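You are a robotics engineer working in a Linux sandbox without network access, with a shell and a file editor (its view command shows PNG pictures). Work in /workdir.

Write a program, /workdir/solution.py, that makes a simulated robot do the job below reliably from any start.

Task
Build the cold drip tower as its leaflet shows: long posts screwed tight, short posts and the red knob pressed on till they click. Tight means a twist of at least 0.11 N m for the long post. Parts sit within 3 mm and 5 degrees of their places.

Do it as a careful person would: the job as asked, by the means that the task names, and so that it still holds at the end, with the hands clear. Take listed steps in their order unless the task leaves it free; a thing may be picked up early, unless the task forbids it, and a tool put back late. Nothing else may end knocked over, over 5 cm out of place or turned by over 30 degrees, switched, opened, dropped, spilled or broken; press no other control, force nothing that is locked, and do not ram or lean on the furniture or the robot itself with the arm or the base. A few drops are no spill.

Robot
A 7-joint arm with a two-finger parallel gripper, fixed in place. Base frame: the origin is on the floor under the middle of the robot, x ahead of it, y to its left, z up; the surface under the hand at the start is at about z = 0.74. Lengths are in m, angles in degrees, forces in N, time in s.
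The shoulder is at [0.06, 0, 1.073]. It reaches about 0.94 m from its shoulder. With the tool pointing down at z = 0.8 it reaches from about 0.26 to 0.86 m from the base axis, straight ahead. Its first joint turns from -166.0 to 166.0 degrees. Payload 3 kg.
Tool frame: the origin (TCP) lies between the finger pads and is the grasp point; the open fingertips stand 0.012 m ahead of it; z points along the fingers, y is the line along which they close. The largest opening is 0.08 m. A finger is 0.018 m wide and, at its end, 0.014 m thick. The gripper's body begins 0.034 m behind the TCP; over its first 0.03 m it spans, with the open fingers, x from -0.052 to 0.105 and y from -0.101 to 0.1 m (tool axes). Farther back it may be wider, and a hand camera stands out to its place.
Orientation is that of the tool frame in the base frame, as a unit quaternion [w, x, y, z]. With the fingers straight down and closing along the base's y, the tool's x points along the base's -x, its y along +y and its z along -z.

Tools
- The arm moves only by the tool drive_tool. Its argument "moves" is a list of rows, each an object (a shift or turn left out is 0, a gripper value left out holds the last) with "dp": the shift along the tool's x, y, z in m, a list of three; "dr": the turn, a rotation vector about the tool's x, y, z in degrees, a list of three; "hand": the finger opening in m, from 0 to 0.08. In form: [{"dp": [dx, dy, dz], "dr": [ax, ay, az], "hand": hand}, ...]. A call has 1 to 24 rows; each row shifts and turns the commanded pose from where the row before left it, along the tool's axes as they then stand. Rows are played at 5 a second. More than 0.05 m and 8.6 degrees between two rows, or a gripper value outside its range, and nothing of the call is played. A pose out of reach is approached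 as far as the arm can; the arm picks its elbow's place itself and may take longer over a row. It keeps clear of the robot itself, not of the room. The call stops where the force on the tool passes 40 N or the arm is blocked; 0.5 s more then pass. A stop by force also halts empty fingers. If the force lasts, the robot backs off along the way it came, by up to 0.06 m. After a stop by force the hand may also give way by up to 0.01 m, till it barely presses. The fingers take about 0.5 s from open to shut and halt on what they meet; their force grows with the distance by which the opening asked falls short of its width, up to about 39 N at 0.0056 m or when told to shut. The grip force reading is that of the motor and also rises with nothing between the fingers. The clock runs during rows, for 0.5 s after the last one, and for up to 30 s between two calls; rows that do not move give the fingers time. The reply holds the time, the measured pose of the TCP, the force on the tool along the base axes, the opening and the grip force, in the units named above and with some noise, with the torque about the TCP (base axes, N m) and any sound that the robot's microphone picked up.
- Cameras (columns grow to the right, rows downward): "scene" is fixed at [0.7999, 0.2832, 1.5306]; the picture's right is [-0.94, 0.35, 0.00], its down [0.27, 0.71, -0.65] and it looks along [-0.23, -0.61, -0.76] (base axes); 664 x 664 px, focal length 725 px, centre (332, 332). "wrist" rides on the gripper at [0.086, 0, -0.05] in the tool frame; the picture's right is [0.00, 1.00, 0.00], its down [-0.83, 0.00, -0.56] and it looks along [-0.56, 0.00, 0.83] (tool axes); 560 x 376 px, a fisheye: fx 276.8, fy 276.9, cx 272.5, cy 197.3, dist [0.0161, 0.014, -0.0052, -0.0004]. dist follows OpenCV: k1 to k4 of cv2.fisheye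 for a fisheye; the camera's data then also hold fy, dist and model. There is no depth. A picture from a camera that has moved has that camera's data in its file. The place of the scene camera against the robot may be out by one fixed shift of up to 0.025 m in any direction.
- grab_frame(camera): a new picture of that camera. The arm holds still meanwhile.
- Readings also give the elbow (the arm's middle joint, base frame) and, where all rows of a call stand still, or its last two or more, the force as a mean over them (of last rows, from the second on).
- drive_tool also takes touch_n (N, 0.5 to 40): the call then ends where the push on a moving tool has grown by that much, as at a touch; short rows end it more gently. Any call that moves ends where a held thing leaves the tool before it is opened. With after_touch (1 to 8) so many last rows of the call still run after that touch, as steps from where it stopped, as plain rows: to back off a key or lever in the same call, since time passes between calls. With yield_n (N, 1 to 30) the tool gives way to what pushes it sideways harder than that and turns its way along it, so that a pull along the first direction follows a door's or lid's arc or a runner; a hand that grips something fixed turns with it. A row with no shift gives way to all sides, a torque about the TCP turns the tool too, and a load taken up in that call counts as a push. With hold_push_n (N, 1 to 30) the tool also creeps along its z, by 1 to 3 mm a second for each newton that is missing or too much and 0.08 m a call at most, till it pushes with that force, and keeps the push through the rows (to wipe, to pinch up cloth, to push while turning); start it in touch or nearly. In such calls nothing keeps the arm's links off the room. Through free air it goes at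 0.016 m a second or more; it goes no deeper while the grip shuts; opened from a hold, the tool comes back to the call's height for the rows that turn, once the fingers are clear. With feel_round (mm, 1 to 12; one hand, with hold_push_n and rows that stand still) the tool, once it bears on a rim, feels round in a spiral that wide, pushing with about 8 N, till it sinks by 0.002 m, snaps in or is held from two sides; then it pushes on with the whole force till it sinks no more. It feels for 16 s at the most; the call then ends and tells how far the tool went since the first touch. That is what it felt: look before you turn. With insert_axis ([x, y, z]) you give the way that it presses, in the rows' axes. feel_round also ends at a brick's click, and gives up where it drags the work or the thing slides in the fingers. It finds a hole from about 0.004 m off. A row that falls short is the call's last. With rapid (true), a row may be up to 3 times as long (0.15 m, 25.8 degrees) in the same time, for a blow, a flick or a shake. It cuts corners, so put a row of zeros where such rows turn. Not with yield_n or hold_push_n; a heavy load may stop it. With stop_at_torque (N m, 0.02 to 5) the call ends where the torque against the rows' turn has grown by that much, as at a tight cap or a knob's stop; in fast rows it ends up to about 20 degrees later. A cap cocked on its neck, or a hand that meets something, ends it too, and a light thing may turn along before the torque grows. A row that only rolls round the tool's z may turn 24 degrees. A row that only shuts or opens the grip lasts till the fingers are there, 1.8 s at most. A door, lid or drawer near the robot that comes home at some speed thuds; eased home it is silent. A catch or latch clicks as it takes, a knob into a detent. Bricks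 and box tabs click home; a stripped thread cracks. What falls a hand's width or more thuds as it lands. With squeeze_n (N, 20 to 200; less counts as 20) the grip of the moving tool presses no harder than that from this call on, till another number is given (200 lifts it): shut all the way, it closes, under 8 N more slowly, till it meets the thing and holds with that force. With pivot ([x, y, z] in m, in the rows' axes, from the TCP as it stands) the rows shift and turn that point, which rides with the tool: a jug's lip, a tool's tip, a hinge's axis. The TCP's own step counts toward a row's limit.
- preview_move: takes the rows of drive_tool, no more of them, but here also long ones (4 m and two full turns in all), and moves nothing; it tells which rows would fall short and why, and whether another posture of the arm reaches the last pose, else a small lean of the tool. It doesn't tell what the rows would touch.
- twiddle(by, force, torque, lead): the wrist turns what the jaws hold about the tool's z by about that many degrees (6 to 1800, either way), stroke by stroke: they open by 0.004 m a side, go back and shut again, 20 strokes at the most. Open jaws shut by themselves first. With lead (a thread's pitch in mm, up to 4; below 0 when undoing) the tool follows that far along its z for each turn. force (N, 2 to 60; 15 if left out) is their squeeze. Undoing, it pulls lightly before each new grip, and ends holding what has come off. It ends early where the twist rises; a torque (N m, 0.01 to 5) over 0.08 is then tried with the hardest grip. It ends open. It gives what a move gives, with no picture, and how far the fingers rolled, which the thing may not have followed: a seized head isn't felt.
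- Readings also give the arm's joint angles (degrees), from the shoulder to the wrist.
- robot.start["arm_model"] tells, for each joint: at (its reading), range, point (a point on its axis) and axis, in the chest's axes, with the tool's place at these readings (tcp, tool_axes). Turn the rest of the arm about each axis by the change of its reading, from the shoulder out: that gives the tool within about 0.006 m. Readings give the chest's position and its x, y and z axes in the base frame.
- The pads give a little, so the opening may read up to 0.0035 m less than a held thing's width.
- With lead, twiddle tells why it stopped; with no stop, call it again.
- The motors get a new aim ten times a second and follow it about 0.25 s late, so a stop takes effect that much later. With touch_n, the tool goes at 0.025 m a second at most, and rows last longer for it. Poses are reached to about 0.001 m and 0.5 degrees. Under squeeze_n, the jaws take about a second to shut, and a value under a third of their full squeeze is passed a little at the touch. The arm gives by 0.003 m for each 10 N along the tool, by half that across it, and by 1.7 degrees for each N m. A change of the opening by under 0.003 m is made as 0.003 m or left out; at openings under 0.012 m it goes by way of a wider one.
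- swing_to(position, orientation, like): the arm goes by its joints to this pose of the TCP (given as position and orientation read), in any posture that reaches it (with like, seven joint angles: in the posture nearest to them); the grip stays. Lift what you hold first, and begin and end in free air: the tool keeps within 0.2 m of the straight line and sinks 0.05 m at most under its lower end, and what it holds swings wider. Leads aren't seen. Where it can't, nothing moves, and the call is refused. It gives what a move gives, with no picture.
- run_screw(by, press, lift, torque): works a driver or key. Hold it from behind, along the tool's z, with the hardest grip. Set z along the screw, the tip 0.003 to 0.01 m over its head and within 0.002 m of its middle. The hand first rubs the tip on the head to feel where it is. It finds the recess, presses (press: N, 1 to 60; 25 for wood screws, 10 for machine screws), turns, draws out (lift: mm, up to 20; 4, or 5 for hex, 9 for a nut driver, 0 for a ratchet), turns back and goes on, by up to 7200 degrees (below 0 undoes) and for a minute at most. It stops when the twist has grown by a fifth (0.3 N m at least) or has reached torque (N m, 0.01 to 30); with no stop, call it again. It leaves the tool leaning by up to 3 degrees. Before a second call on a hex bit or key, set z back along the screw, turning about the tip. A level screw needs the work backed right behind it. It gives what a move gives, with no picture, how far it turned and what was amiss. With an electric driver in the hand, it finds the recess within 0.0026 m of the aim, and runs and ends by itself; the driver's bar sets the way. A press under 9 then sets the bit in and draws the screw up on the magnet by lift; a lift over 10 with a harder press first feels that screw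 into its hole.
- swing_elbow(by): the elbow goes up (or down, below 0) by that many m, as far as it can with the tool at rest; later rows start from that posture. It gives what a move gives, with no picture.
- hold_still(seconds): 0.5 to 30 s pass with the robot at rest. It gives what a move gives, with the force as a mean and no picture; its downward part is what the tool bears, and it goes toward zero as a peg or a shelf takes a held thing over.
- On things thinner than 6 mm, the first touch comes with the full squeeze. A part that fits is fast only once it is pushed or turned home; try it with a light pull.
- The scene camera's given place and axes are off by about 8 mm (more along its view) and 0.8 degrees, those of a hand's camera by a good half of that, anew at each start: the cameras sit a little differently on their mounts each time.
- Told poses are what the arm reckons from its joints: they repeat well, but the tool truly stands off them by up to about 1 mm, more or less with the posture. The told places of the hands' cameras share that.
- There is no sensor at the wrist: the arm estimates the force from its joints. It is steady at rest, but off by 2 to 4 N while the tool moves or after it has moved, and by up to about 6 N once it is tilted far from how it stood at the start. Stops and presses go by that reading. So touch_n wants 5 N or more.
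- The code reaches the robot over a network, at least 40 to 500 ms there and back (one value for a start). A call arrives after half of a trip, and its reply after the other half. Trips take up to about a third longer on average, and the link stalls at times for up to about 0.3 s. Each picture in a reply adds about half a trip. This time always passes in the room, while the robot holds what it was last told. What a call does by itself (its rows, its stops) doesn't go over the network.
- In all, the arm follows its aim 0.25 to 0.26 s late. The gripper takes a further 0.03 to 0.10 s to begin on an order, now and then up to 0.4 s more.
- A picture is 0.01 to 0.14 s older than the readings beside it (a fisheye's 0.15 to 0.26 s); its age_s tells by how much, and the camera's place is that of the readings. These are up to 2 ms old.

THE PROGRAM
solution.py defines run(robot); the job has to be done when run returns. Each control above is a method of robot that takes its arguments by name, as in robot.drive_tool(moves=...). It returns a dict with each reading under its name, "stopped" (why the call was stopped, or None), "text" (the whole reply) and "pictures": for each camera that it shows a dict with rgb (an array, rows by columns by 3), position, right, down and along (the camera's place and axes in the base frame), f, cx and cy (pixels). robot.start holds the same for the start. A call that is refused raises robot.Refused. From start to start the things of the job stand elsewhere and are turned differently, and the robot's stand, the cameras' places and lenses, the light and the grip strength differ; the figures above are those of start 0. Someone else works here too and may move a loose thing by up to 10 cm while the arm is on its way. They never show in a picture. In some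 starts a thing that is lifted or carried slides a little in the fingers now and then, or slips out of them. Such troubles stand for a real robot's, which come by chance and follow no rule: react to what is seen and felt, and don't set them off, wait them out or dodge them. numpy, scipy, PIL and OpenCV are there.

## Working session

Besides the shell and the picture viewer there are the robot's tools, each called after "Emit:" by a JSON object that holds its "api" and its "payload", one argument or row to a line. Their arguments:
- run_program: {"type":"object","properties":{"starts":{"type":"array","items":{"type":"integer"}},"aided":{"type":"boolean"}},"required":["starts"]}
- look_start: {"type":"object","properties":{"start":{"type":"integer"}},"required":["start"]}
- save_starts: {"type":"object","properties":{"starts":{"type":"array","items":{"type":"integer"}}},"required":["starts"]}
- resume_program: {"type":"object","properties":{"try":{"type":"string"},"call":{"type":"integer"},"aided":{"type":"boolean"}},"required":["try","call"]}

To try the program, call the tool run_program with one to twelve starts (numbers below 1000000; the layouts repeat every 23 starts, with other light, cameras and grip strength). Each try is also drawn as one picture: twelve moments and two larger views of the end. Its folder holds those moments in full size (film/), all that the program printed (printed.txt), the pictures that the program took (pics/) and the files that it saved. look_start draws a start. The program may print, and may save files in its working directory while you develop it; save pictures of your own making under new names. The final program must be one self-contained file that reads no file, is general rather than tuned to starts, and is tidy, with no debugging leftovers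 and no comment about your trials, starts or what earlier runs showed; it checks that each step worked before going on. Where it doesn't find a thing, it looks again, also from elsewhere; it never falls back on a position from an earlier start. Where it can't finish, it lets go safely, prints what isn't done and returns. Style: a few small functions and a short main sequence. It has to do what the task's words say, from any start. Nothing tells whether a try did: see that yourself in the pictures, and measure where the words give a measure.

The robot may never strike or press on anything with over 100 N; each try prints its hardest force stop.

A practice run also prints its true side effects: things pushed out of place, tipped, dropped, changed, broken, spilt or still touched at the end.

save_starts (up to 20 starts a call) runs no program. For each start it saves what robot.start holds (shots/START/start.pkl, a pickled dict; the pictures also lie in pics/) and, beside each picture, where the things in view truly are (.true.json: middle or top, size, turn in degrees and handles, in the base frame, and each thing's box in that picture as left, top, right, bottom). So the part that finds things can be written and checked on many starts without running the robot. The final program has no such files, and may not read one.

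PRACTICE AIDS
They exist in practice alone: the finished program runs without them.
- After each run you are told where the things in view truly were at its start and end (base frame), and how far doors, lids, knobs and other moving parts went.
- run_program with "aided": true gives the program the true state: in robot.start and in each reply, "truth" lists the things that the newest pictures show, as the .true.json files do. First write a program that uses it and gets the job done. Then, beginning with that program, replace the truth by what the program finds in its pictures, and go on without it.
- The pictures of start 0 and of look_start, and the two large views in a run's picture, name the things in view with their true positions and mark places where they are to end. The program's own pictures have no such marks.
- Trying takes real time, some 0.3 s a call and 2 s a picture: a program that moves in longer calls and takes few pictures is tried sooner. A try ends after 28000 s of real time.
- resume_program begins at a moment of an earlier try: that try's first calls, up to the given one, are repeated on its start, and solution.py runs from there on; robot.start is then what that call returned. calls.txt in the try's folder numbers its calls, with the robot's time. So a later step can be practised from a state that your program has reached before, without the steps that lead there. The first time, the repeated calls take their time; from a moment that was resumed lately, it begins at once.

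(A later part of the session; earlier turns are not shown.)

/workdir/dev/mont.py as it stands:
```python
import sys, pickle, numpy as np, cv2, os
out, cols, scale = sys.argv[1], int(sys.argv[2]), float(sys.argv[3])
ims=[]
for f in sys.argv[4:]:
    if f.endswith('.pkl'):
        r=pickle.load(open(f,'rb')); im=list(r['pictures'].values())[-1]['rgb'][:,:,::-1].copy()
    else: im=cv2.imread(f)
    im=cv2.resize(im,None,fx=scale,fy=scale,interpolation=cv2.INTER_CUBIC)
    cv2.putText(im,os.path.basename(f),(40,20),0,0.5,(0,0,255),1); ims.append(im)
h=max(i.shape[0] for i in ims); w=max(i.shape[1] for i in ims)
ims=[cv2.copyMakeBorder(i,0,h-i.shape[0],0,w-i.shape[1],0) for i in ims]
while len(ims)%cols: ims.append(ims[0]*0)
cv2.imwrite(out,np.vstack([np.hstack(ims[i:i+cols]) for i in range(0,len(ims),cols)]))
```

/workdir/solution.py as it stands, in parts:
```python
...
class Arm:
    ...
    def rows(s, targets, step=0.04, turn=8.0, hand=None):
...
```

```bash
cd /workdir; cat > dev/top.py <<'E'
import pickle, json, numpy as np, cv2
tiles=[]
for i in range(23):
    s=pickle.load(open(f'shots/{i}/start.pkl','rb')); c=s['pictures']['scene']
    T=json.load(open(f'shots/{i}/pics/000_scene.true.json'))['things']
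    y0=round(T[0]['centre'][1],1)+0.6; r=0.0024
    X,Y=np.meshgrid(1.05-np.arange(320)*r,y0-np.arange(490)*r,indexing='ij')
    P=np.stack([X,Y,X*0+.74],-1)-c['position']
    u=c['cx']+c['f']*(P@c['right'])/(P@c['along']); v=c['cy']+c['f']*(P@c['down'])/(P@c['along'])
    im=cv2.remap(c['rgb'][:,:,::-1].copy(),u.astype('f4'),v.astype('f4'),cv2.INTER_LINEAR)
    px=lambda x,y:(int((y0-y)/r),int((1.05-x)/r))
    cv2.circle(im,px(.06,0),int(.79/r),(0,0,255),1)
    for t in T: cv2.circle(im,px(*t['centre'][:2]),2,(0,255,255),-1)
    cv2.putText(im,f'{i} y0={y0:.1f}',(5,15),0,.5,(0,255,0),1); tiles.append(im)
    print(i,[(t['name'][:9],round(np.hypot(t['centre'][0]-.06,t['centre'][1]),3).item()) for t in T if np.hypot(t['centre'][0]-.06,t['centre'][1])>.785])
tiles.append(im*0)
cv2.imwrite('/tmp/a.jpg',np.vstack([np.hstack(tiles[i:i+4]) for i in range(0,24,4)]))
E
python3 dev/top.py
```

```text
0 [('glass car', 0.797), ('filter di', 0.823), ('small she', 0.828), ('long post', 0.787)]
1 [('spreader ', 0.82), ('blue wate', 0.891), ('water gla', 0.799), ('long post', 0.824)]
2 [('amber gro', 0.886), ('spreader ', 0.852), ('small she', 0.833), ('long post', 0.797)]
3 [('long post', 0.805)]
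4 [('spreader ', 0.811)]
5 [('cork coas', 0.86), ('glass car', 0.79), ('small she', 0.844), ('long post', 0.807), ('long post', 0.816), ('long post', 0.787)]
6 [('spreader ', 0.865), ('small she', 0.799), ('long post', 0.828), ('long post', 0.817)]
7 [('spreader ', 0.882), ('water gla', 0.804)]
8 [('cork coas', 0.839), ('long post', 0.882), ('long post', 0.807)]
9 [('water gla', 0.829), ('long post', 0.797)]
10 [('spreader ', 0.837), ('small she', 0.791), ('water gla', 0.84)]
11 [('cork coas', 0.846), ('water gla', 0.861)]
12 [('spreader ', 0.875), ('blue wate', 0.815)]
13 [('spreader ', 0.875), ('blue wate', 0.796), ('long post', 0.802), ('long post', 0.839)]
14 [('carafe co', 0.819), ('long post', 0.817)]
15 [('small she', 0.81), ('long post', 0.79), ('long post', 0.863), ('long post', 0.833)]
16 [('spreader ', 0.804), ('long post', 0.807)]
17 [('carafe co', 0.839), ('filter di', 0.87), ('small she', 0.813), ('long post', 0.826), ('long post', 0.805)]
18 [('long post', 0.822), ('long post', 0.849), ('long post', 0.892)]
19 [('spreader ', 0.81), ('long post', 0.816), ('long post', 0.812), ('long post', 0.84)]
20 [('amber gro', 0.891), ('filter di', 0.818), ('small she', 0.792), ('blue wate', 0.825), ('water gla', 0.876)]
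21 [('water gla', 0.815), ('long post', 0.791), ('long post', 0.855), ('long post', 0.812)]
22 [('water gla', 0.814)]
```

View /tmp/a.jpg

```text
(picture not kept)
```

```bash
cd /workdir; cat > dev/lib1.py <<'E'
import numpy as np, cv2, pickle
from scipy.spatial.transform import Rotation as Rot
DOWN = np.diag([-1.0, 1.0, -1.0])
def rz(d): return Rot.from_euler('z', d, degrees=True).as_matrix()
def ry(d): return Rot.from_euler('y', d, degrees=True).as_matrix()
def frame(yaw, tilt): return rz(yaw) @ DOWN @ ry(tilt)
def pose_of(r):
    w, x, y, z = r['orientation']
    return np.array(r['position'], float), Rot.from_quat([x, y, z, w]).as_matrix()
def azim(p): return np.degrees(np.arctan2(p[1], p[0] - 0.06))
def polar(a, r, z): return np.array([0.06 + r * np.cos(np.radians(a)), r * np.sin(np.radians(a)), z])
class Arm:
    def __init__(s, robot):
        s.robot = robot; s.last = robot.start; s.n = 0; s.yaw = 0; s.tilt = 0
    def go(s, q, yaw=None, tilt=None, step=0.04, hand=None, still=0, **kw):
        yaw = s.yaw if yaw is None else yaw; tilt = s.tilt if tilt is None else tilt
        q = np.array(q, float); p0, R = pose_of(s.last)
        n = int(max(1, np.ceil(np.linalg.norm(q - p0) / step), np.ceil(np.hypot(yaw - s.yaw, tilt - s.tilt) / 7.5)))
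        way = [(p0 + (q - p0) * f, frame(s.yaw + (yaw - s.yaw) * f, s.tilt + (tilt - s.tilt) * f)) for f in list(np.arange(1, n + 1) / n) + [1] * still]
        for i in range(0, len(way), 24):
            p, R = pose_of(s.last); rows = []
            for w, S in way[i:i + 24]:
                row = {'dp': (R.T @ (w - p)).tolist(), 'dr': Rot.from_matrix(R.T @ S).as_rotvec(degrees=True).round(4).tolist()}
                if hand is not None: row['hand'] = hand
                rows.append(row); p, R = w, S
            s.last = s.robot.drive_tool(moves=rows, **kw)
            if s.last['stopped']:
                print('STOP', s.last['stopped']); break
        s.yaw, s.tilt = yaw, tilt; s.q = q
        s.show('go')
        return s.last
    def show(s, tag):
        p, S = pose_of(s.last)
        print(tag, np.round(s.q, 4), round(s.yaw), s.tilt, 'err', np.round((p - s.q) * 1000, 1), np.round(Rot.from_matrix(frame(s.yaw, s.tilt).T @ S).as_rotvec(degrees=True), 2), s.last['time_s'], s.last['wrist_force'], s.last['grip_width'], s.last['joint angles'])
    def snap(s, name, cam='wrist'):
        r = dict(s.robot.grab_frame(camera=cam)); r['last'] = {k: v for k, v in s.last.items() if k != 'pictures'}
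        pickle.dump(r, open(f'{s.n:03d}_{name}.pkl', 'wb')); s.n += 1
        return r['pictures'][cam]
CAM = np.array([0.086, 0, -0.05]); ALONG = np.array([-0.563, 0, 0.826])
def survey(a):
    c = a.robot.start['pictures']['scene']
    mid = azim(c['position'] + c['along'] * (0.74 - c['position'][2]) / c['along'][2])
    print('mid', mid)
    for d, r, z, roll, tilt in [(-32, .5, 1.0, 0, 15), (0, .5, 1.0, 0, 25), (32, .5, 1.0, 0, 15), (20, .62, .97, 90, 0), (32, .7, 1.0, 180, 34), (11, .68, .97, 180, 34), (-11, .68, .97, 180, 34), (-32, .7, 1.0, 180, 34), (-20, .62, .97, 90, 0)]:
        a.go(polar(mid + d, r, z), mid + d + roll, tilt, still=3)
        a.snap('survey')
E
cat dev/lib1.py > solution.py; cat >> solution.py <<'E'
def run(robot):
    a = Arm(robot)
    T = {t['name']: np.array(t['centre']) for t in robot.start['truth']}
    for q in ([0.5, 0.0, 1.0], [0.6, 0.2, 0.98]):
        a.go(q, 0, 0)
        for i in range(3):
            a.last = robot.hold_still(seconds=0.5); a.show('hold')
        for i in range(3):
            a.last = robot.drive_tool(moves=[{'dp': [0, 0, 0]}]); a.show('zero')
        for i in range(3):
            a.go(q)
        for i in range(4):
            a.last = robot.drive_tool(moves=[{'dp': [0, 0.0003, 0]}]); a.show('0.3y')
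        for i in range(2):
            a.last = robot.drive_tool(moves=[{'dp': [0, 0, 0.005]}] * 4); a.show('20z')
    a.snap('still'); a.snap('still')
    survey(a)
    a.snap('scene', 'scene')
E
```

```text
(no output)
```

Emit:
{"api": "run_program", "payload": {
  "starts": [8,17],
  "aided": true
}}

```text
start 8: the program ran to its end; ended at 68 s after 53 calls; force stops 0; side effects: none; picture: runs/004_start8/film.png
truly, at the start (base frame, m): drip tower base middle [0.714, 0.143, 0.758], turned 93.0 degrees; cork coaster middle [0.78, 0.431, 0.744], turned -169.0 degrees; glass carafe middle [0.474, 0.22, 0.77], turned -116.0 degrees; carafe collar middle [0.458, 0.431, 0.748], turned 146.0 degrees; large shelf middle [0.701, -0.093, 0.75], turned -88.0 degrees; amber grounds glass middle [0.648, 0.264, 0.768], turned 4.0 degrees; filter disc middle [0.694, 0.4, 0.761], turned 48.0 degrees; spreader dish middle [0.665, 0.493, 0.747], turned -62.0 degrees; small shelf middle [0.516, 0.097, 0.745], turned 9.0 degrees; blue water glass middle [0.76, 0.318, 0.768], turned 36.0 degrees; valve rod middle [0.664, -0.243, 0.781], turned -107.0 degrees; water glass lid middle [0.451, -0.161, 0.747], turned 47.0 degrees; long post middle [0.833, -0.031, 0.799], turned 61.0 degrees; long post middle [0.801, 0.029, 0.799], turned 71.0 degrees; long post middle [0.942, -0.023, 0.799], turned 80.0 degrees; long post middle [0.845, -0.188, 0.799], turned 97.0 degrees
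truly, at the end (base frame, m): drip tower base middle [0.714, 0.143, 0.758], turned 93.0 degrees; cork coaster middle [0.78, 0.431, 0.744], turned -169.0 degrees; glass carafe middle [0.474, 0.22, 0.77], turned -116.0 degrees; carafe collar middle [0.458, 0.431, 0.748], turned 146.0 degrees; large shelf middle [0.701, -0.093, 0.75], turned -88.0 degrees; amber grounds glass middle [0.648, 0.264, 0.768], turned 4.0 degrees; filter disc middle [0.694, 0.4, 0.761], turned 48.0 degrees; spreader dish middle [0.665, 0.493, 0.747], turned -62.0 degrees; small shelf middle [0.516, 0.097, 0.745], turned 9.0 degrees; blue water glass middle [0.76, 0.318, 0.768], turned 36.0 degrees; valve rod middle [0.664, -0.243, 0.781], turned -107.0 degrees; water glass lid middle [0.451, -0.161, 0.747], turned 47.0 degrees; long post middle [0.833, -0.031, 0.799], turned 61.0 degrees; long post middle [0.801, 0.029, 0.799], turned 71.0 degrees; long post middle [0.942, -0.023, 0.799], turned 80.0 degrees; long post middle [0.845, -0.188, 0.799], turned 97.0 degrees
, 9.9, 119.0, -2.4, 50.3, 21.6]
go [0.6  0.2  0.98] 0 0 err [ 0.3 -0.2 -0.2] [ 0.   -0.11  0.23] 27.5 [-0.8, 0.0, 1.0] 0.0799 [10.8, 10.8, 9.8, 119.0, -2.4, 50.3, 22.1]
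go [0.6  0.2  0.98] 0 0 err [-0.9 -0.6  0.8] [ 0.   -0.11  0.11] 28.4 [-0.2, 0.0, 0.1] 0.0799 [10.8, 10.6, 9.8, 119.2, -2.4, 50.4, 22.1]
0.3y [0.6  0.2  0.98] 0 0 err [-0.9  0.7  0.9] [ 0.   -0.11  0.11] 29.3 [-0.5, 0.6, 0.0] 0.0799 [10.9, 10.6, 9.9, 119.1, -2.4, 50.4, 22.2]
0.3y [0.6  0.2  0.98] 0 0 err [-0.9  0.6  0.9] [ 0.   -0.11  0.11] 30.3 [-0.5, 0.6, 0.0] 0.0799 [10.8, 10.6, 9.9, 119.1, -2.4, 50.4, 22.2]
0.3y [0.6  0.2  0.98] 0 0 err [-0.9  0.6  0.9] [ 0.   -0.11  0.11] 31.2 [-0.5, 0.6, 0.0] 0.0799 [10.8, 10.6, 9.9, 119.1, -2.4, 50.4, 22.2]
0.3y [0.6  0.2  0.98] 0 0 err [-0.9  0.6  0.9] [ 0.   -0.11  0.11] 32.2 [-0.5, 0.6, 0.0] 0.0799 [10.8, 10.6, 9.9, 119.1, -2.4, 50.4, 22.2]
20z [0.6  0.2  0.98] 0 0 err [ -1.    1.  -19.5] [0.   0.   0.11] 33.7 [-1.2, -0.5, 0.9] 0.0799 [11.0, 12.3, 9.7, 120.0, -2.9, 47.8, 22.6]
20z [0.6  0.2  0.98] 0 0 err [ -0.5   1.  -39.9] [0.   0.   0.11] 35.3 [-1.1, -0.1, 0.5] 0.0799 [11.1, 14.3, 9.6, 120.7, -3.4, 45.2, 22.9]
mid 9.431637036200575
go [ 0.5217 -0.1919  1.    ] -23 15 err [0.9 0.5 1. ] [ 0.31 -0.06 -0.2 ] 39.5 [-1.2, -1.2, 1.5] 0.0799 [-12.4, 4.9, -10.2, 120.9, 0.6, 69.2, -0.6]
go [0.5532 0.0819 1.    ] 9 25 err [ 0.9 -0.3  0.5] [-0.04  0.15  0.26] 42.5 [-1.2, -0.2, 0.8] 0.0799 [4.2, 11.4, 5.5, 111.9, -0.8, 82.0, 0.9]
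go [0.4349 0.3309 1.    ] 41 15 err [-0.7 -0.3  1.4] [-0.08 -0.05 -0.31] 45.6 [-0.5, -0.1, -0.3] 0.0799 [20.5, 4.9, 21.3, 121.1, -1.7, 69.1, 1.0]
go [0.6    0.3047 0.97  ] 119 0 err [-0.1 -0.9  0.5] [0.31 0.08 0.1 ] 49.5 [-1.6, 0.0, 1.4] 0.0799 [8.5, 19.5, 22.5, 109.6, -9.4, 52.4, -83.9]
go [0.5848 0.4632 1.    ] 221 34 err [-0.3 -0.  -0.5] [ 0.17 -0.26 -0.01] 54.2 [-0.7, 0.2, 0.8] 0.0799 [5.3, 25.1, 35.6, 113.3, -41.0, 15.2, -150.6]
go [0.6972 0.2374 0.97  ] 200 34 err [ 0.2  0.5 -0.4] [ 0.13  0.05 -0.01] 57.3 [-0.7, -1.3, 0.1] 0.0799 [-8.5, 23.5, 26.2, 118.0, -41.6, 8.7, -148.4]
go [ 0.7397 -0.0186  0.97  ] 178 34 err [-1.3 -0.4  0.8] [ 0.    0.08 -0.01] 60.3 [0.4, -0.3, 1.2] 0.0799 [-25.0, 22.0, 20.6, 119.3, -34.5, 7.1, -153.4]
go [ 0.7064 -0.2686  1.    ] 157 34 err [-0.5  0.3  0. ] [-0.13 -0.31 -0.08] 63.4 [-0.8, -0.1, 0.7] 0.0799 [-44.7, 21.6, 21.2, 114.9, -25.7, 12.1, -161.0]
go [ 0.6695 -0.1137  0.97  ] 79 0 err [ 0.8 -0.3 -0.1] [ 0.16 -0.01  0.3 ] 67.5 [-0.9, -1.1, 1.5] 0.0799 [-22.8, 18.9, 13.2, 109.3, -5.4, 52.3, -86.3]

start 17: the program ran to its end; ended at 73 s after 53 calls; force stops 0; side effects: none; picture: runs/004_start17/film.png
truly, at the start (base frame, m): drip tower base middle [0.678, 0.163, 0.758], turned -90.0 degrees; cork coaster middle [0.507, 0.245, 0.744], turned -77.0 degrees; glass carafe middle [0.453, 0.412, 0.77], turned 121.0 degrees; carafe collar middle [0.696, 0.547, 0.748], turned -129.0 degrees; large shelf middle [0.67, -0.023, 0.75], turned -4.0 degrees; amber grounds glass middle [0.529, 0.144, 0.768], turned 148.0 degrees; filter disc middle [0.818, 0.426, 0.761], turned 105.0 degrees; spreader dish middle [0.566, 0.519, 0.747], turned 143.0 degrees; small shelf middle [0.809, 0.316, 0.745], turned -87.0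 degrees; blue water glass middle [0.702, 0.315, 0.768], turned -86.0 degrees; valve rod middle [0.684, -0.17, 0.781], turned -101.0 degrees; water glass lid middle [0.468, -0.057, 0.747], turned -119.0 degrees; long post middle [0.801, 0.029, 0.799], turned 86.0 degrees; long post middle [0.886, -0.016, 0.799], turned 61.0 degrees; long post middle [0.859, -0.101, 0.799], turned 103.0 degrees; long post middle [0.738, -0.183, 0.799], turned 99.0 degrees
truly, at the end (base frame, m): drip tower base middle [0.678, 0.163, 0.758], turned -90.0 degrees; cork coaster middle [0.507, 0.245, 0.744], turned -77.0 degrees; glass carafe middle [0.453, 0.412, 0.77], turned 121.0 degrees; carafe collar middle [0.696, 0.547, 0.748], turned -129.0 degrees; large shelf middle [0.67, -0.023, 0.75], turned -4.0 degrees; amber grounds glass middle [0.529, 0.144, 0.768], turned 148.0 degrees; filter disc middle [0.818, 0.426, 0.761], turned 105.0 degrees; spreader dish middle [0.566, 0.519, 0.747], turned 143.0 degrees; small shelf middle [0.809, 0.316, 0.745], turned -87.0 degrees; blue water glass middle [0.702, 0.315, 0.768], turned -86.0 degrees; valve rod middle [0.684, -0.17, 0.781], turned -101.0 degrees; water glass lid middle [0.468, -0.057, 0.747], turned -119.0 degrees; long post middle [0.801, 0.029, 0.799], turned 86.0 degrees; long post middle [0.886, -0.016, 0.799], turned 61.0 degrees; long post middle [0.859, -0.101, 0.799], turned 103.0 degrees; long post middle [0.738, -0.183, 0.799], turned 99.0 degrees
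 29.3 [1.4, -0.2, -0.7] 0.08 [35.5, 10.9, -15.6, 119.0, 3.7, 50.3, 18.2]
go [0.6  0.2  0.98] 0 0 err [-0.9  0.1 -0.6] [ 0.   -0.23 -0.11] 30.3 [0.4, 0.0, -0.2] 0.08 [35.4, 10.9, -15.5, 119.3, 3.7, 50.1, 17.7]
go [0.6  0.2  0.98] 0 0 err [ 0.2  0.8 -0.5] [ 0.11  0.34 -0.11] 31.4 [1.1, -0.2, -1.3] 0.08 [35.4, 11.3, -15.5, 118.6, 3.9, 51.0, 17.6]
0.3y [0.6  0.2  0.98] 0 0 err [ 0.1  1.1 -0.4] [ 0.    0.34 -0.11] 32.3 [0.1, 1.3, -0.9] 0.08 [39.2, 11.5, -19.4, 118.6, 5.0, 51.0, 16.8]
0.3y [0.6  0.2  0.98] 0 0 err [ 0.3  0.8 -0.4] [ 0.11  0.34 -0.11] 33.3 [0.6, 0.3, 0.5] 0.08 [39.1, 11.5, -19.4, 118.5, 4.9, 51.0, 16.9]
0.3y [0.6  0.2  0.98] 0 0 err [ 0.3  0.8 -0.4] [ 0.11  0.34 -0.11] 34.4 [0.5, 0.4, 0.5] 0.08 [39.1, 11.5, -19.4, 118.5, 4.9, 51.0, 16.9]
0.3y [0.6  0.2  0.98] 0 0 err [ 0.2  1.8 -0.3] [ 0.11  0.34 -0.11] 35.4 [0.6, 0.6, 0.0] 0.08 [39.1, 11.6, -19.3, 118.5, 4.9, 51.0, 17.0]
20z [0.6  0.2  0.98] 0 0 err [  0.3   1.9 -20.2] [ 0.11  0.34 -0.11] 36.9 [0.6, 2.2, 1.2] 0.08 [38.8, 13.4, -18.9, 119.3, 5.8, 48.5, 16.4]
20z [0.6  0.2  0.98] 0 0 err [  0.    1.4 -39.7] [ 0.11  0.34 -0.11] 38.5 [0.5, -0.2, -0.1] 0.08 [38.4, 15.1, -18.4, 120.1, 6.7, 46.0, 15.8]
mid 16.973524884777166
go [ 0.5429 -0.1296  1.    ] -15 15 err [ 0.1 -0.6 -0.6] [-0.09  0.08 -0.09] 42.6 [0.5, 2.7, -1.0] 0.08 [17.1, 5.9, -32.9, 120.9, 3.3, 69.2, -2.7]
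go [0.5382 0.146  1.    ] 17 25 err [-0.   0.8  0.1] [0.21 0.15 0.05] 45.9 [0.1, 0.7, 0.2] 0.08 [36.3, 11.9, -20.3, 112.1, 3.3, 81.9, -2.6]
go [0.3882 0.3772 1.    ] 49 15 err [ 0.9 -0.2  0.5] [-0.21 -0.44  0.11] 49.2 [0.8, 2.6, -0.7] 0.08 [51.5, 4.7, -2.8, 121.2, 0.4, 68.7, -0.3]
go [0.5553 0.3729 0.97  ] 127 0 err [-0.2  0.2  0.3] [-0.26  0.26 -0.15] 53.2 [1.0, 1.5, -0.6] 0.08 [39.5, 18.5, -2.6, 109.1, 0.6, 52.7, -90.5]
go [0.5195 0.5281 1.    ] 229 34 err [ 0.1 -0.1 -0.1] [0.03 0.03 0.19] 58.0 [1.7, 0.2, -1.5] 0.08 [29.8, 21.2, 18.2, 115.3, -21.9, 11.1, -163.8]
go [0.6606 0.319  0.97  ] 208 34 err [ 0.4  0.1 -0.3] [ 0.19 -0.05 -0.04] 61.3 [1.2, 0.1, -0.1] 0.08 [15.2, 20.9, 11.0, 120.3, -18.5, 5.4, -165.8]
go [0.7363 0.0708 0.97  ] 186 34 err [-0.8 -0.1  0.8] [-0.22 -0.11  0.27] 64.6 [2.5, 0.0, -0.5] 0.08 [-2.0, 20.3, 6.7, 120.8, -12.8, 5.2, -169.6]
go [ 0.7361 -0.1815  1.    ] 165 34 err [ 0.7 -0.4 -0.5] [ 0.28  0.34 -0.27] 67.9 [1.5, 0.9, -1.8] 0.08 [-18.8, 20.2, 3.6, 116.1, -3.3, 9.5, -178.0]
go [ 0.6791 -0.0327  0.97  ] 87 0 err [ 0.9 -0.1  0.6] [0.   0.16 0.21] 72.2 [1.5, 0.0, 1.1] 0.08 [8.0, 18.8, -11.9, 109.2, 4.6, 52.4, -92.8]
```

```bash
cd /workdir; ls runs; cat runs/*_start8/printed.txt; python3 dev/cal0.py runs/*_start8;  python3 dev/cal0.py runs/*_start17 | tail -4
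```

```text
003_start1
004_start17
004_start8
go [0.5 0.  1. ] 0 0 err [0.  0.5 0.2] [0.11 0.   0.23] 1.0 [-1.4, -0.3, -0.1] 0.0799 [0.4, -13.0, -0.3, 144.4, -0.3, 48.5, 0.4]
hold [0.5 0.  1. ] 0 0 err [-0.2  0.1  0.2] [ 0.11 -0.11  0.23] 2.2 [-1.7, -0.3, 0.0] 0.0799 [0.4, -13.0, -0.4, 144.5, -0.2, 48.5, 0.3]
hold [0.5 0.  1. ] 0 0 err [-0.2  0.1  0.1] [0.11 0.   0.23] 3.4 [-1.6, -0.3, 0.0] 0.0799 [0.4, -13.0, -0.4, 144.5, -0.2, 48.5, 0.3]
hold [0.5 0.  1. ] 0 0 err [-0.2  0.1  0.1] [0.11 0.   0.23] 4.7 [-1.6, -0.3, 0.0] 0.0799 [0.4, -13.0, -0.4, 144.5, -0.2, 48.5, 0.3]
zero [0.5 0.  1. ] 0 0 err [-0.2  0.1  0.1] [0.11 0.   0.23] 5.6 [-1.6, -0.2, 0.0] 0.0799 [0.4, -13.0, -0.4, 144.5, -0.2, 48.5, 0.3]
zero [0.5 0.  1. ] 0 0 err [-0.2  0.1  0.1] [0.11 0.   0.23] 6.5 [-1.6, -0.3, 0.0] 0.0799 [0.4, -13.0, -0.4, 144.5, -0.2, 48.5, 0.3]
zero [0.5 0.  1. ] 0 0 err [-0.2  0.1  0.1] [0.11 0.   0.23] 7.4 [-1.6, -0.3, 0.0] 0.0799 [0.4, -13.0, -0.4, 144.5, -0.2, 48.5, 0.3]
go [0.5 0.  1. ] 0 0 err [-0.2  0.1  0.1] [ 0.11  0.   -0.46] 8.3 [-1.3, -0.7, 0.4] 0.0799 [0.5, -13.0, -0.5, 144.5, -0.2, 48.5, -0.2]
go [0.5 0.  1. ] 0 0 err [-0.3  0.1  0.3] [-0.46  0.11  0.23] 9.3 [-1.2, -0.3, 1.4] 0.0799 [0.5, -13.0, -0.6, 144.4, 0.4, 48.6, -0.2]
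go [0.5 0.  1. ] 0 0 err [ 0.8  0.3 -1.1] [ 0.11 -0.11  0.11] 10.3 [-1.4, -1.1, 1.5] 0.0799 [0.4, -12.7, -0.4, 144.4, -0.2, 48.3, 0.4]
0.3y [0.5 0.  1. ] 0 0 err [ 0.7  0.3 -1. ] [ 0.11 -0.11  0.11] 11.2 [-1.3, -1.1, 1.6] 0.0799 [0.4, -12.8, -0.4, 144.4, -0.2, 48.3, 0.4]
0.3y [0.5 0.  1. ] 0 0 err [ 0.7  0.3 -1.1] [ 0.11 -0.11  0.23] 12.1 [-1.3, -1.1, 1.4] 0.0799 [0.4, -12.8, -0.4, 144.4, -0.2, 48.3, 0.4]
0.3y [0.5 0.  1. ] 0 0 err [ 0.7  0.3 -1.1] [ 0.11 -0.11  0.11] 13.0 [-1.3, -1.0, 1.5] 0.0799 [0.4, -12.8, -0.4, 144.4, -0.2, 48.3, 0.4]
0.3y [0.5 0.  1. ] 0 0 err [ 0.7  0.3 -1.1] [ 0.11 -0.11  0.23] 13.9 [-1.3, -1.1, 1.6] 0.0799 [0.4, -12.8, -0.4, 144.4, -0.2, 48.3, 0.4]
20z [0.5 0.  1. ] 0 0 err [  0.5   0.7 -20.4] [0.11 0.   0.11] 15.4 [-0.4, -1.0, -0.1] 0.0799 [0.5, -10.8, -0.3, 145.6, -0.2, 45.1, 0.4]
20z [0.5 0.  1. ] 0 0 err [  0.8   0.9 -40.5] [0.11 0.   0.11] 16.9 [-1.1, -0.3, 1.4] 0.0799 [0.5, -8.5, -0.3, 146.7, -0.2, 41.8, 0.4]
go [0.6  0.2  0.98] 0 0 err [-1.2  1.3 -0.6] [0.23 0.   0.23] 18.9 [-1.4, -0.9, 0.6] 0.0799 [11.0, 10.8, 9.9, 119.1, -2.6, 50.4, 22.5]
hold [0.6  0.2  0.98] 0 0 err [-0.9  0.6 -0.2] [ 0.   -0.11  0.11] 20.1 [-1.5, -0.4, 0.9] 0.0799 [10.8, 10.7, 9.9, 119.2, -2.4, 50.3, 22.2]
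hold [0.6  0.2  0.98] 0 0 err [-0.9  0.6 -0.2] [ 0.   -0.11  0.11] 21.4 [-1.5, -0.4, 0.8] 0.0799 [10.8, 10.7, 9.9, 119.2, -2.4, 50.3, 22.2]
hold [0.6  0.2  0.98] 0 0 err [-0.9  0.6 -0.2] [ 0.   -0.11  0.11] 22.6 [-1.5, -0.4, 0.9] 0.0799 [10.8, 10.7, 9.9, 119.2, -2.4, 50.3, 22.2]
zero [0.6  0.2  0.98] 0 0 err [-0.9  0.6 -0.2] [ 0.   -0.11  0.11] 23.5 [-1.4, -0.5, 0.9] 0.0799 [10.8, 10.7, 9.9, 119.2, -2.4, 50.3, 22.2]
zero [0.6  0.2  0.98] 0 0 err [-0.9  0.6 -0.2] [ 0.   -0.11  0.11] 24.4 [-1.4, -0.4, 0.8] 0.0799 [10.8, 10.7, 9.9, 119.2, -2.4, 50.3, 22.2]
zero [0.6  0.2  0.98] 0 0 err [-0.9  0.6 -0.2] [ 0.   -0.11  0.11] 25.6 [-1.4, -0.4, 0.8] 0.0799 [10.8, 10.7, 9.9, 119.2, -2.4, 50.3, 22.2]
go [0.6  0.2  0.98] 0 0 err [ 0.4 -0.3 -0.3] [ 0.   -0.11 -0.34] 26.5 [-0.8, -0.6, 1.3] 0.0799 [10.7, 10.8, 9.9, 119.0, -2.4, 50.3, 21.6]
go [0.6  0.2  0.98] 0 0 err [ 0.3 -0.2 -0.2] [ 0.   -0.11  0.23] 27.5 [-0.8, 0.0, 1.0] 0.0799 [10.8, 10.8, 9.8, 119.0, -2.4, 50.3, 22.1]
go [0.6  0.2  0.98] 0 0 err [-0.9 -0.6  0.8] [ 0.   -0.11  0.11] 28.4 [-0.2, 0.0, 0.1] 0.0799 [10.8, 10.6, 9.8, 119.2, -2.4, 50.4, 22.1]
0.3y [0.6  0.2  0.98] 0 0 err [-0.9  0.7  0.9] [ 0.   -0.11  0.11] 29.3 [-0.5, 0.6, 0.0] 0.0799 [10.9, 10.6, 9.9, 119.1, -2.4, 50.4, 22.2]
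0.3y [0.6  0.2  0.98] 0 0 err [-0.9  0.6  0.9] [ 0.   -0.11  0.11] 30.3 [-0.5, 0.6, 0.0] 0.0799 [10.8, 10.6, 9.9, 119.1, -2.4, 50.4, 22.2]
0.3y [0.6  0.2  0.98] 0 0 err [-0.9  0.6  0.9] [ 0.   -0.11  0.11] 31.2 [-0.5, 0.6, 0.0] 0.0799 [10.8, 10.6, 9.9, 119.1, -2.4, 50.4, 22.2]
0.3y [0.6  0.2  0.98] 0 0 err [-0.9  0.6  0.9] [ 0.   -0.11  0.11] 32.2 [-0.5, 0.6, 0.0] 0.0799 [10.8, 10.6, 9.9, 119.1, -2.4, 50.4, 22.2]
20z [0.6  0.2  0.98] 0 0 err [ -1.    1.  -19.5] [0.   0.   0.11] 33.7 [-1.2, -0.5, 0.9] 0.0799 [11.0, 12.3, 9.7, 120.0, -2.9, 47.8, 22.6]
20z [0.6  0.2  0.98] 0 0 err [ -0.5   1.  -39.9] [0.   0.   0.11] 35.3 [-1.1, -0.1, 0.5] 0.0799 [11.1, 14.3, 9.6, 120.7, -3.4, 45.2, 22.9]
mid 9.431637036200575
go [ 0.5217 -0.1919  1.    ] -23 15 err [0.9 0.5 1. ] [ 0.31 -0.06 -0.2 ] 39.5 [-1.2, -1.2, 1.5] 0.0799 [-12.4, 4.9, -10.2, 120.9, 0.6, 69.2, -0.6]
go [0.5532 0.0819 1.    ] 9 25 err [ 0.9 -0.3  0.5] [-0.04  0.15  0.26] 42.5 [-1.2, -0.2, 0.8] 0.0799 [4.2, 11.4, 5.5, 111.9, -0.8, 82.0, 0.9]
go [0.4349 0.3309 1.    ] 41 15 err [-0.7 -0.3  1.4] [-0.08 -0.05 -0.31] 45.6 [-0.5, -0.1, -0.3] 0.0799 [20.5, 4.9, 21.3, 121.1, -1.7, 69.1, 1.0]
go [0.6    0.3047 0.97  ] 119 0 err [-0.1 -0.9  0.5] [0.31 0.08 0.1 ] 49.5 [-1.6, 0.0, 1.4] 0.0799 [8.5, 19.5, 22.5, 109.6, -9.4, 52.4, -83.9]
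go [0.5848 0.4632 1.    ] 221 34 err [-0.3 -0.  -0.5] [ 0.17 -0.26 -0.01] 54.2 [-0.7, 0.2, 0.8] 0.0799 [5.3, 25.1, 35.6, 113.3, -41.0, 15.2, -150.6]
go [0.6972 0.2374 0.97  ] 200 34 err [ 0.2  0.5 -0.4] [ 0.13  0.05 -0.01] 57.3 [-0.7, -1.3, 0.1] 0.0799 [-8.5, 23.5, 26.2, 118.0, -41.6, 8.7, -148.4]
go [ 0.7397 -0.0186  0.97  ] 178 34 err [-1.3 -0.4  0.8] [ 0.    0.08 -0.01] 60.3 [0.4, -0.3, 1.2] 0.0799 [-25.0, 22.0, 20.6, 119.3, -34.5, 7.1, -153.4]
go [ 0.7064 -0.2686  1.    ] 157 34 err [-0.5  0.3  0. ] [-0.13 -0.31 -0.08] 63.4 [-0.8, -0.1, 0.7] 0.0799 [-44.7, 21.6, 21.2, 114.9, -25.7, 12.1, -161.0]
go [ 0.6695 -0.1137  0.97  ] 79 0 err [ 0.8 -0.3 -0.1] [ 0.16 -0.01  0.3 ] 67.5 [-0.9, -1.1, 1.5] 0.0799 [-22.8, 18.9, 13.2, 109.3, -5.4, 52.3, -86.3]
[ 85.8   0.2 -49.7] [ 9.016e+01 -3.428e+01  1.000e-02] [0. 0. 0.] 0.169 ['stopped', 'text', 'taken', 'truth', 'pictures', 'last']
[ 85.4   0.2 -49.7] [ 9.012e+01 -3.423e+01 -8.000e-02] [0. 0. 0.] 0.161 ['stopped', 'text', 'taken', 'truth', 'pictures', 'last']
[ 85.3  -0.5 -49.6] [ 9.007e+01 -3.436e+01 -9.000e-02] [0. 0. 0.] 0.166 ['stopped', 'text', 'taken', 'truth', 'pictures', 'last']
[ 86.3   0.6 -49.4] [ 90.21 -34.15   0.14] [0. 0. 0.] 0.188 ['stopped', 'text', 'taken', 'truth', 'pictures', 'last']
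[ 86.   -0.5 -49.4] [ 9.021e+01 -3.416e+01  9.000e-02] [0. 0. 0.] 0.159 ['stopped', 'text', 'taken', 'truth', 'pictures', 'last']
[ 85.9  -1.  -49.6] [ 8.996e+01 -3.427e+01 -8.000e-02] [0. 0. 0.] 0.188 ['stopped', 'text', 'taken', 'truth', 'pictures', 'last']
801 x [-1.95 -2.88 -5.86 -0.56 -0.2   0.03] med 0.206 sd [0.12 0.27 0.23 0.03 0.01 0.01]
801 x [-1.82 -4.45 -7.13 -0.6  -0.26  0.03  2.7  -0.26 -0.6  -0.66] med 0.189 sd [0.21 0.47 0.49 0.05 0.08 0.01 0.56 0.5  0.29 0.12]
278 x [-1.75 -3.84 -5.88 -0.69 -0.21  0.05] med 0.167 sd [0.23 0.37 0.54 0.04 0.02 0.02]
116 x [-0.46 -3.4  -5.39 -0.6  -0.42 -0.09] med 0.248 sd [0.48 0.87 0.87 0.09 0.06 0.08]
580 x [-0.78  5.08  0.19  0.13  0.11 -0.24] med 0.182 sd [0.13 0.25 0.29 0.03 0.01 0.01]
580 x [-0.45  5.5  -1.43  0.04  0.17 -0.22  1.51  0.47  0.55 -0.36] med 0.178 sd [0.24 0.42 0.81 0.06 0.09 0.01 0.69 0.56 0.3  0.14]
203 x [-0.45  5.43 -0.13  0.18  0.08 -0.21] med 0.165 sd [0.25 0.45 0.57 0.05 0.02 0.02]
58 x [-2.37 12.87 -2.79  1.03  0.2  -0.36] med 0.372 sd [0.95 1.86 1.07 0.2  0.13 0.11]
```

```bash
cd /workdir; python3 dev/mont.py /tmp/a.jpg 3 1.15 runs/004_start8/*survey.pkl
cat dev/lib1.py > solution.py; cat >> solution.py <<'E'
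def run(robot):
    a = Arm(robot)
    T = {t['name']: np.array(t['centre']) for t in robot.start['truth']}
    top = {t['name']: t['foot_top_z'][1] for t in robot.start['truth']}
    survey(a)
    key = round(T['drip tower base'][0], 3)
    todo = {0.714: [('water glass lid', 0, 1), ('small shelf', 0, 0), ('glass carafe', 0, 1), ('carafe collar', 0, 1), ('filter disc', -10, 1), ('amber grounds glass', 0, 0)],
            0.678: [('spreader dish', 40, 1), ('cork coaster', 30, 1), ('drip tower base', 0, 0), ('large shelf', 0, 0), ('long post', 90, 0), ('valve rod', 70, 0)],
            0.625: [('blue water glass', 0, 1), ('amber grounds glass', 0, 1), ('drip tower base', -30, 0), ('valve rod', 20, 0)]}[key]
    for name, roll, low in todo:
        c = T[name]; yaw = azim(c) + roll; tag = name.replace(' ', '_')
        back = rz(yaw) @ [1, 0, 0]
        a.go([c[0], c[1], 0.93], yaw, 0)
        z = max(top[name] + 0.025, 0.80 if low else 0.84)
        a.go(np.array([c[0], c[1], z + 0.01]) + back * 0.03, yaw, 25, still=3); a.snap(tag)
        a.go([c[0], c[1], z], yaw, 0, still=3); a.snap(tag)
        if low:
            a.go([c[0], c[1], max(0.777, top[name] - 0.01)], yaw, -27, step=0.01, still=3, touch_n=6); a.snap(tag)
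        else:
            a.go([c[0], c[1], z + 0.02], yaw, -20, still=3); a.snap(tag)
        a.go([c[0], c[1], 0.93])
        a.snap('scene', 'scene')
E
```

```text
(no output)
```

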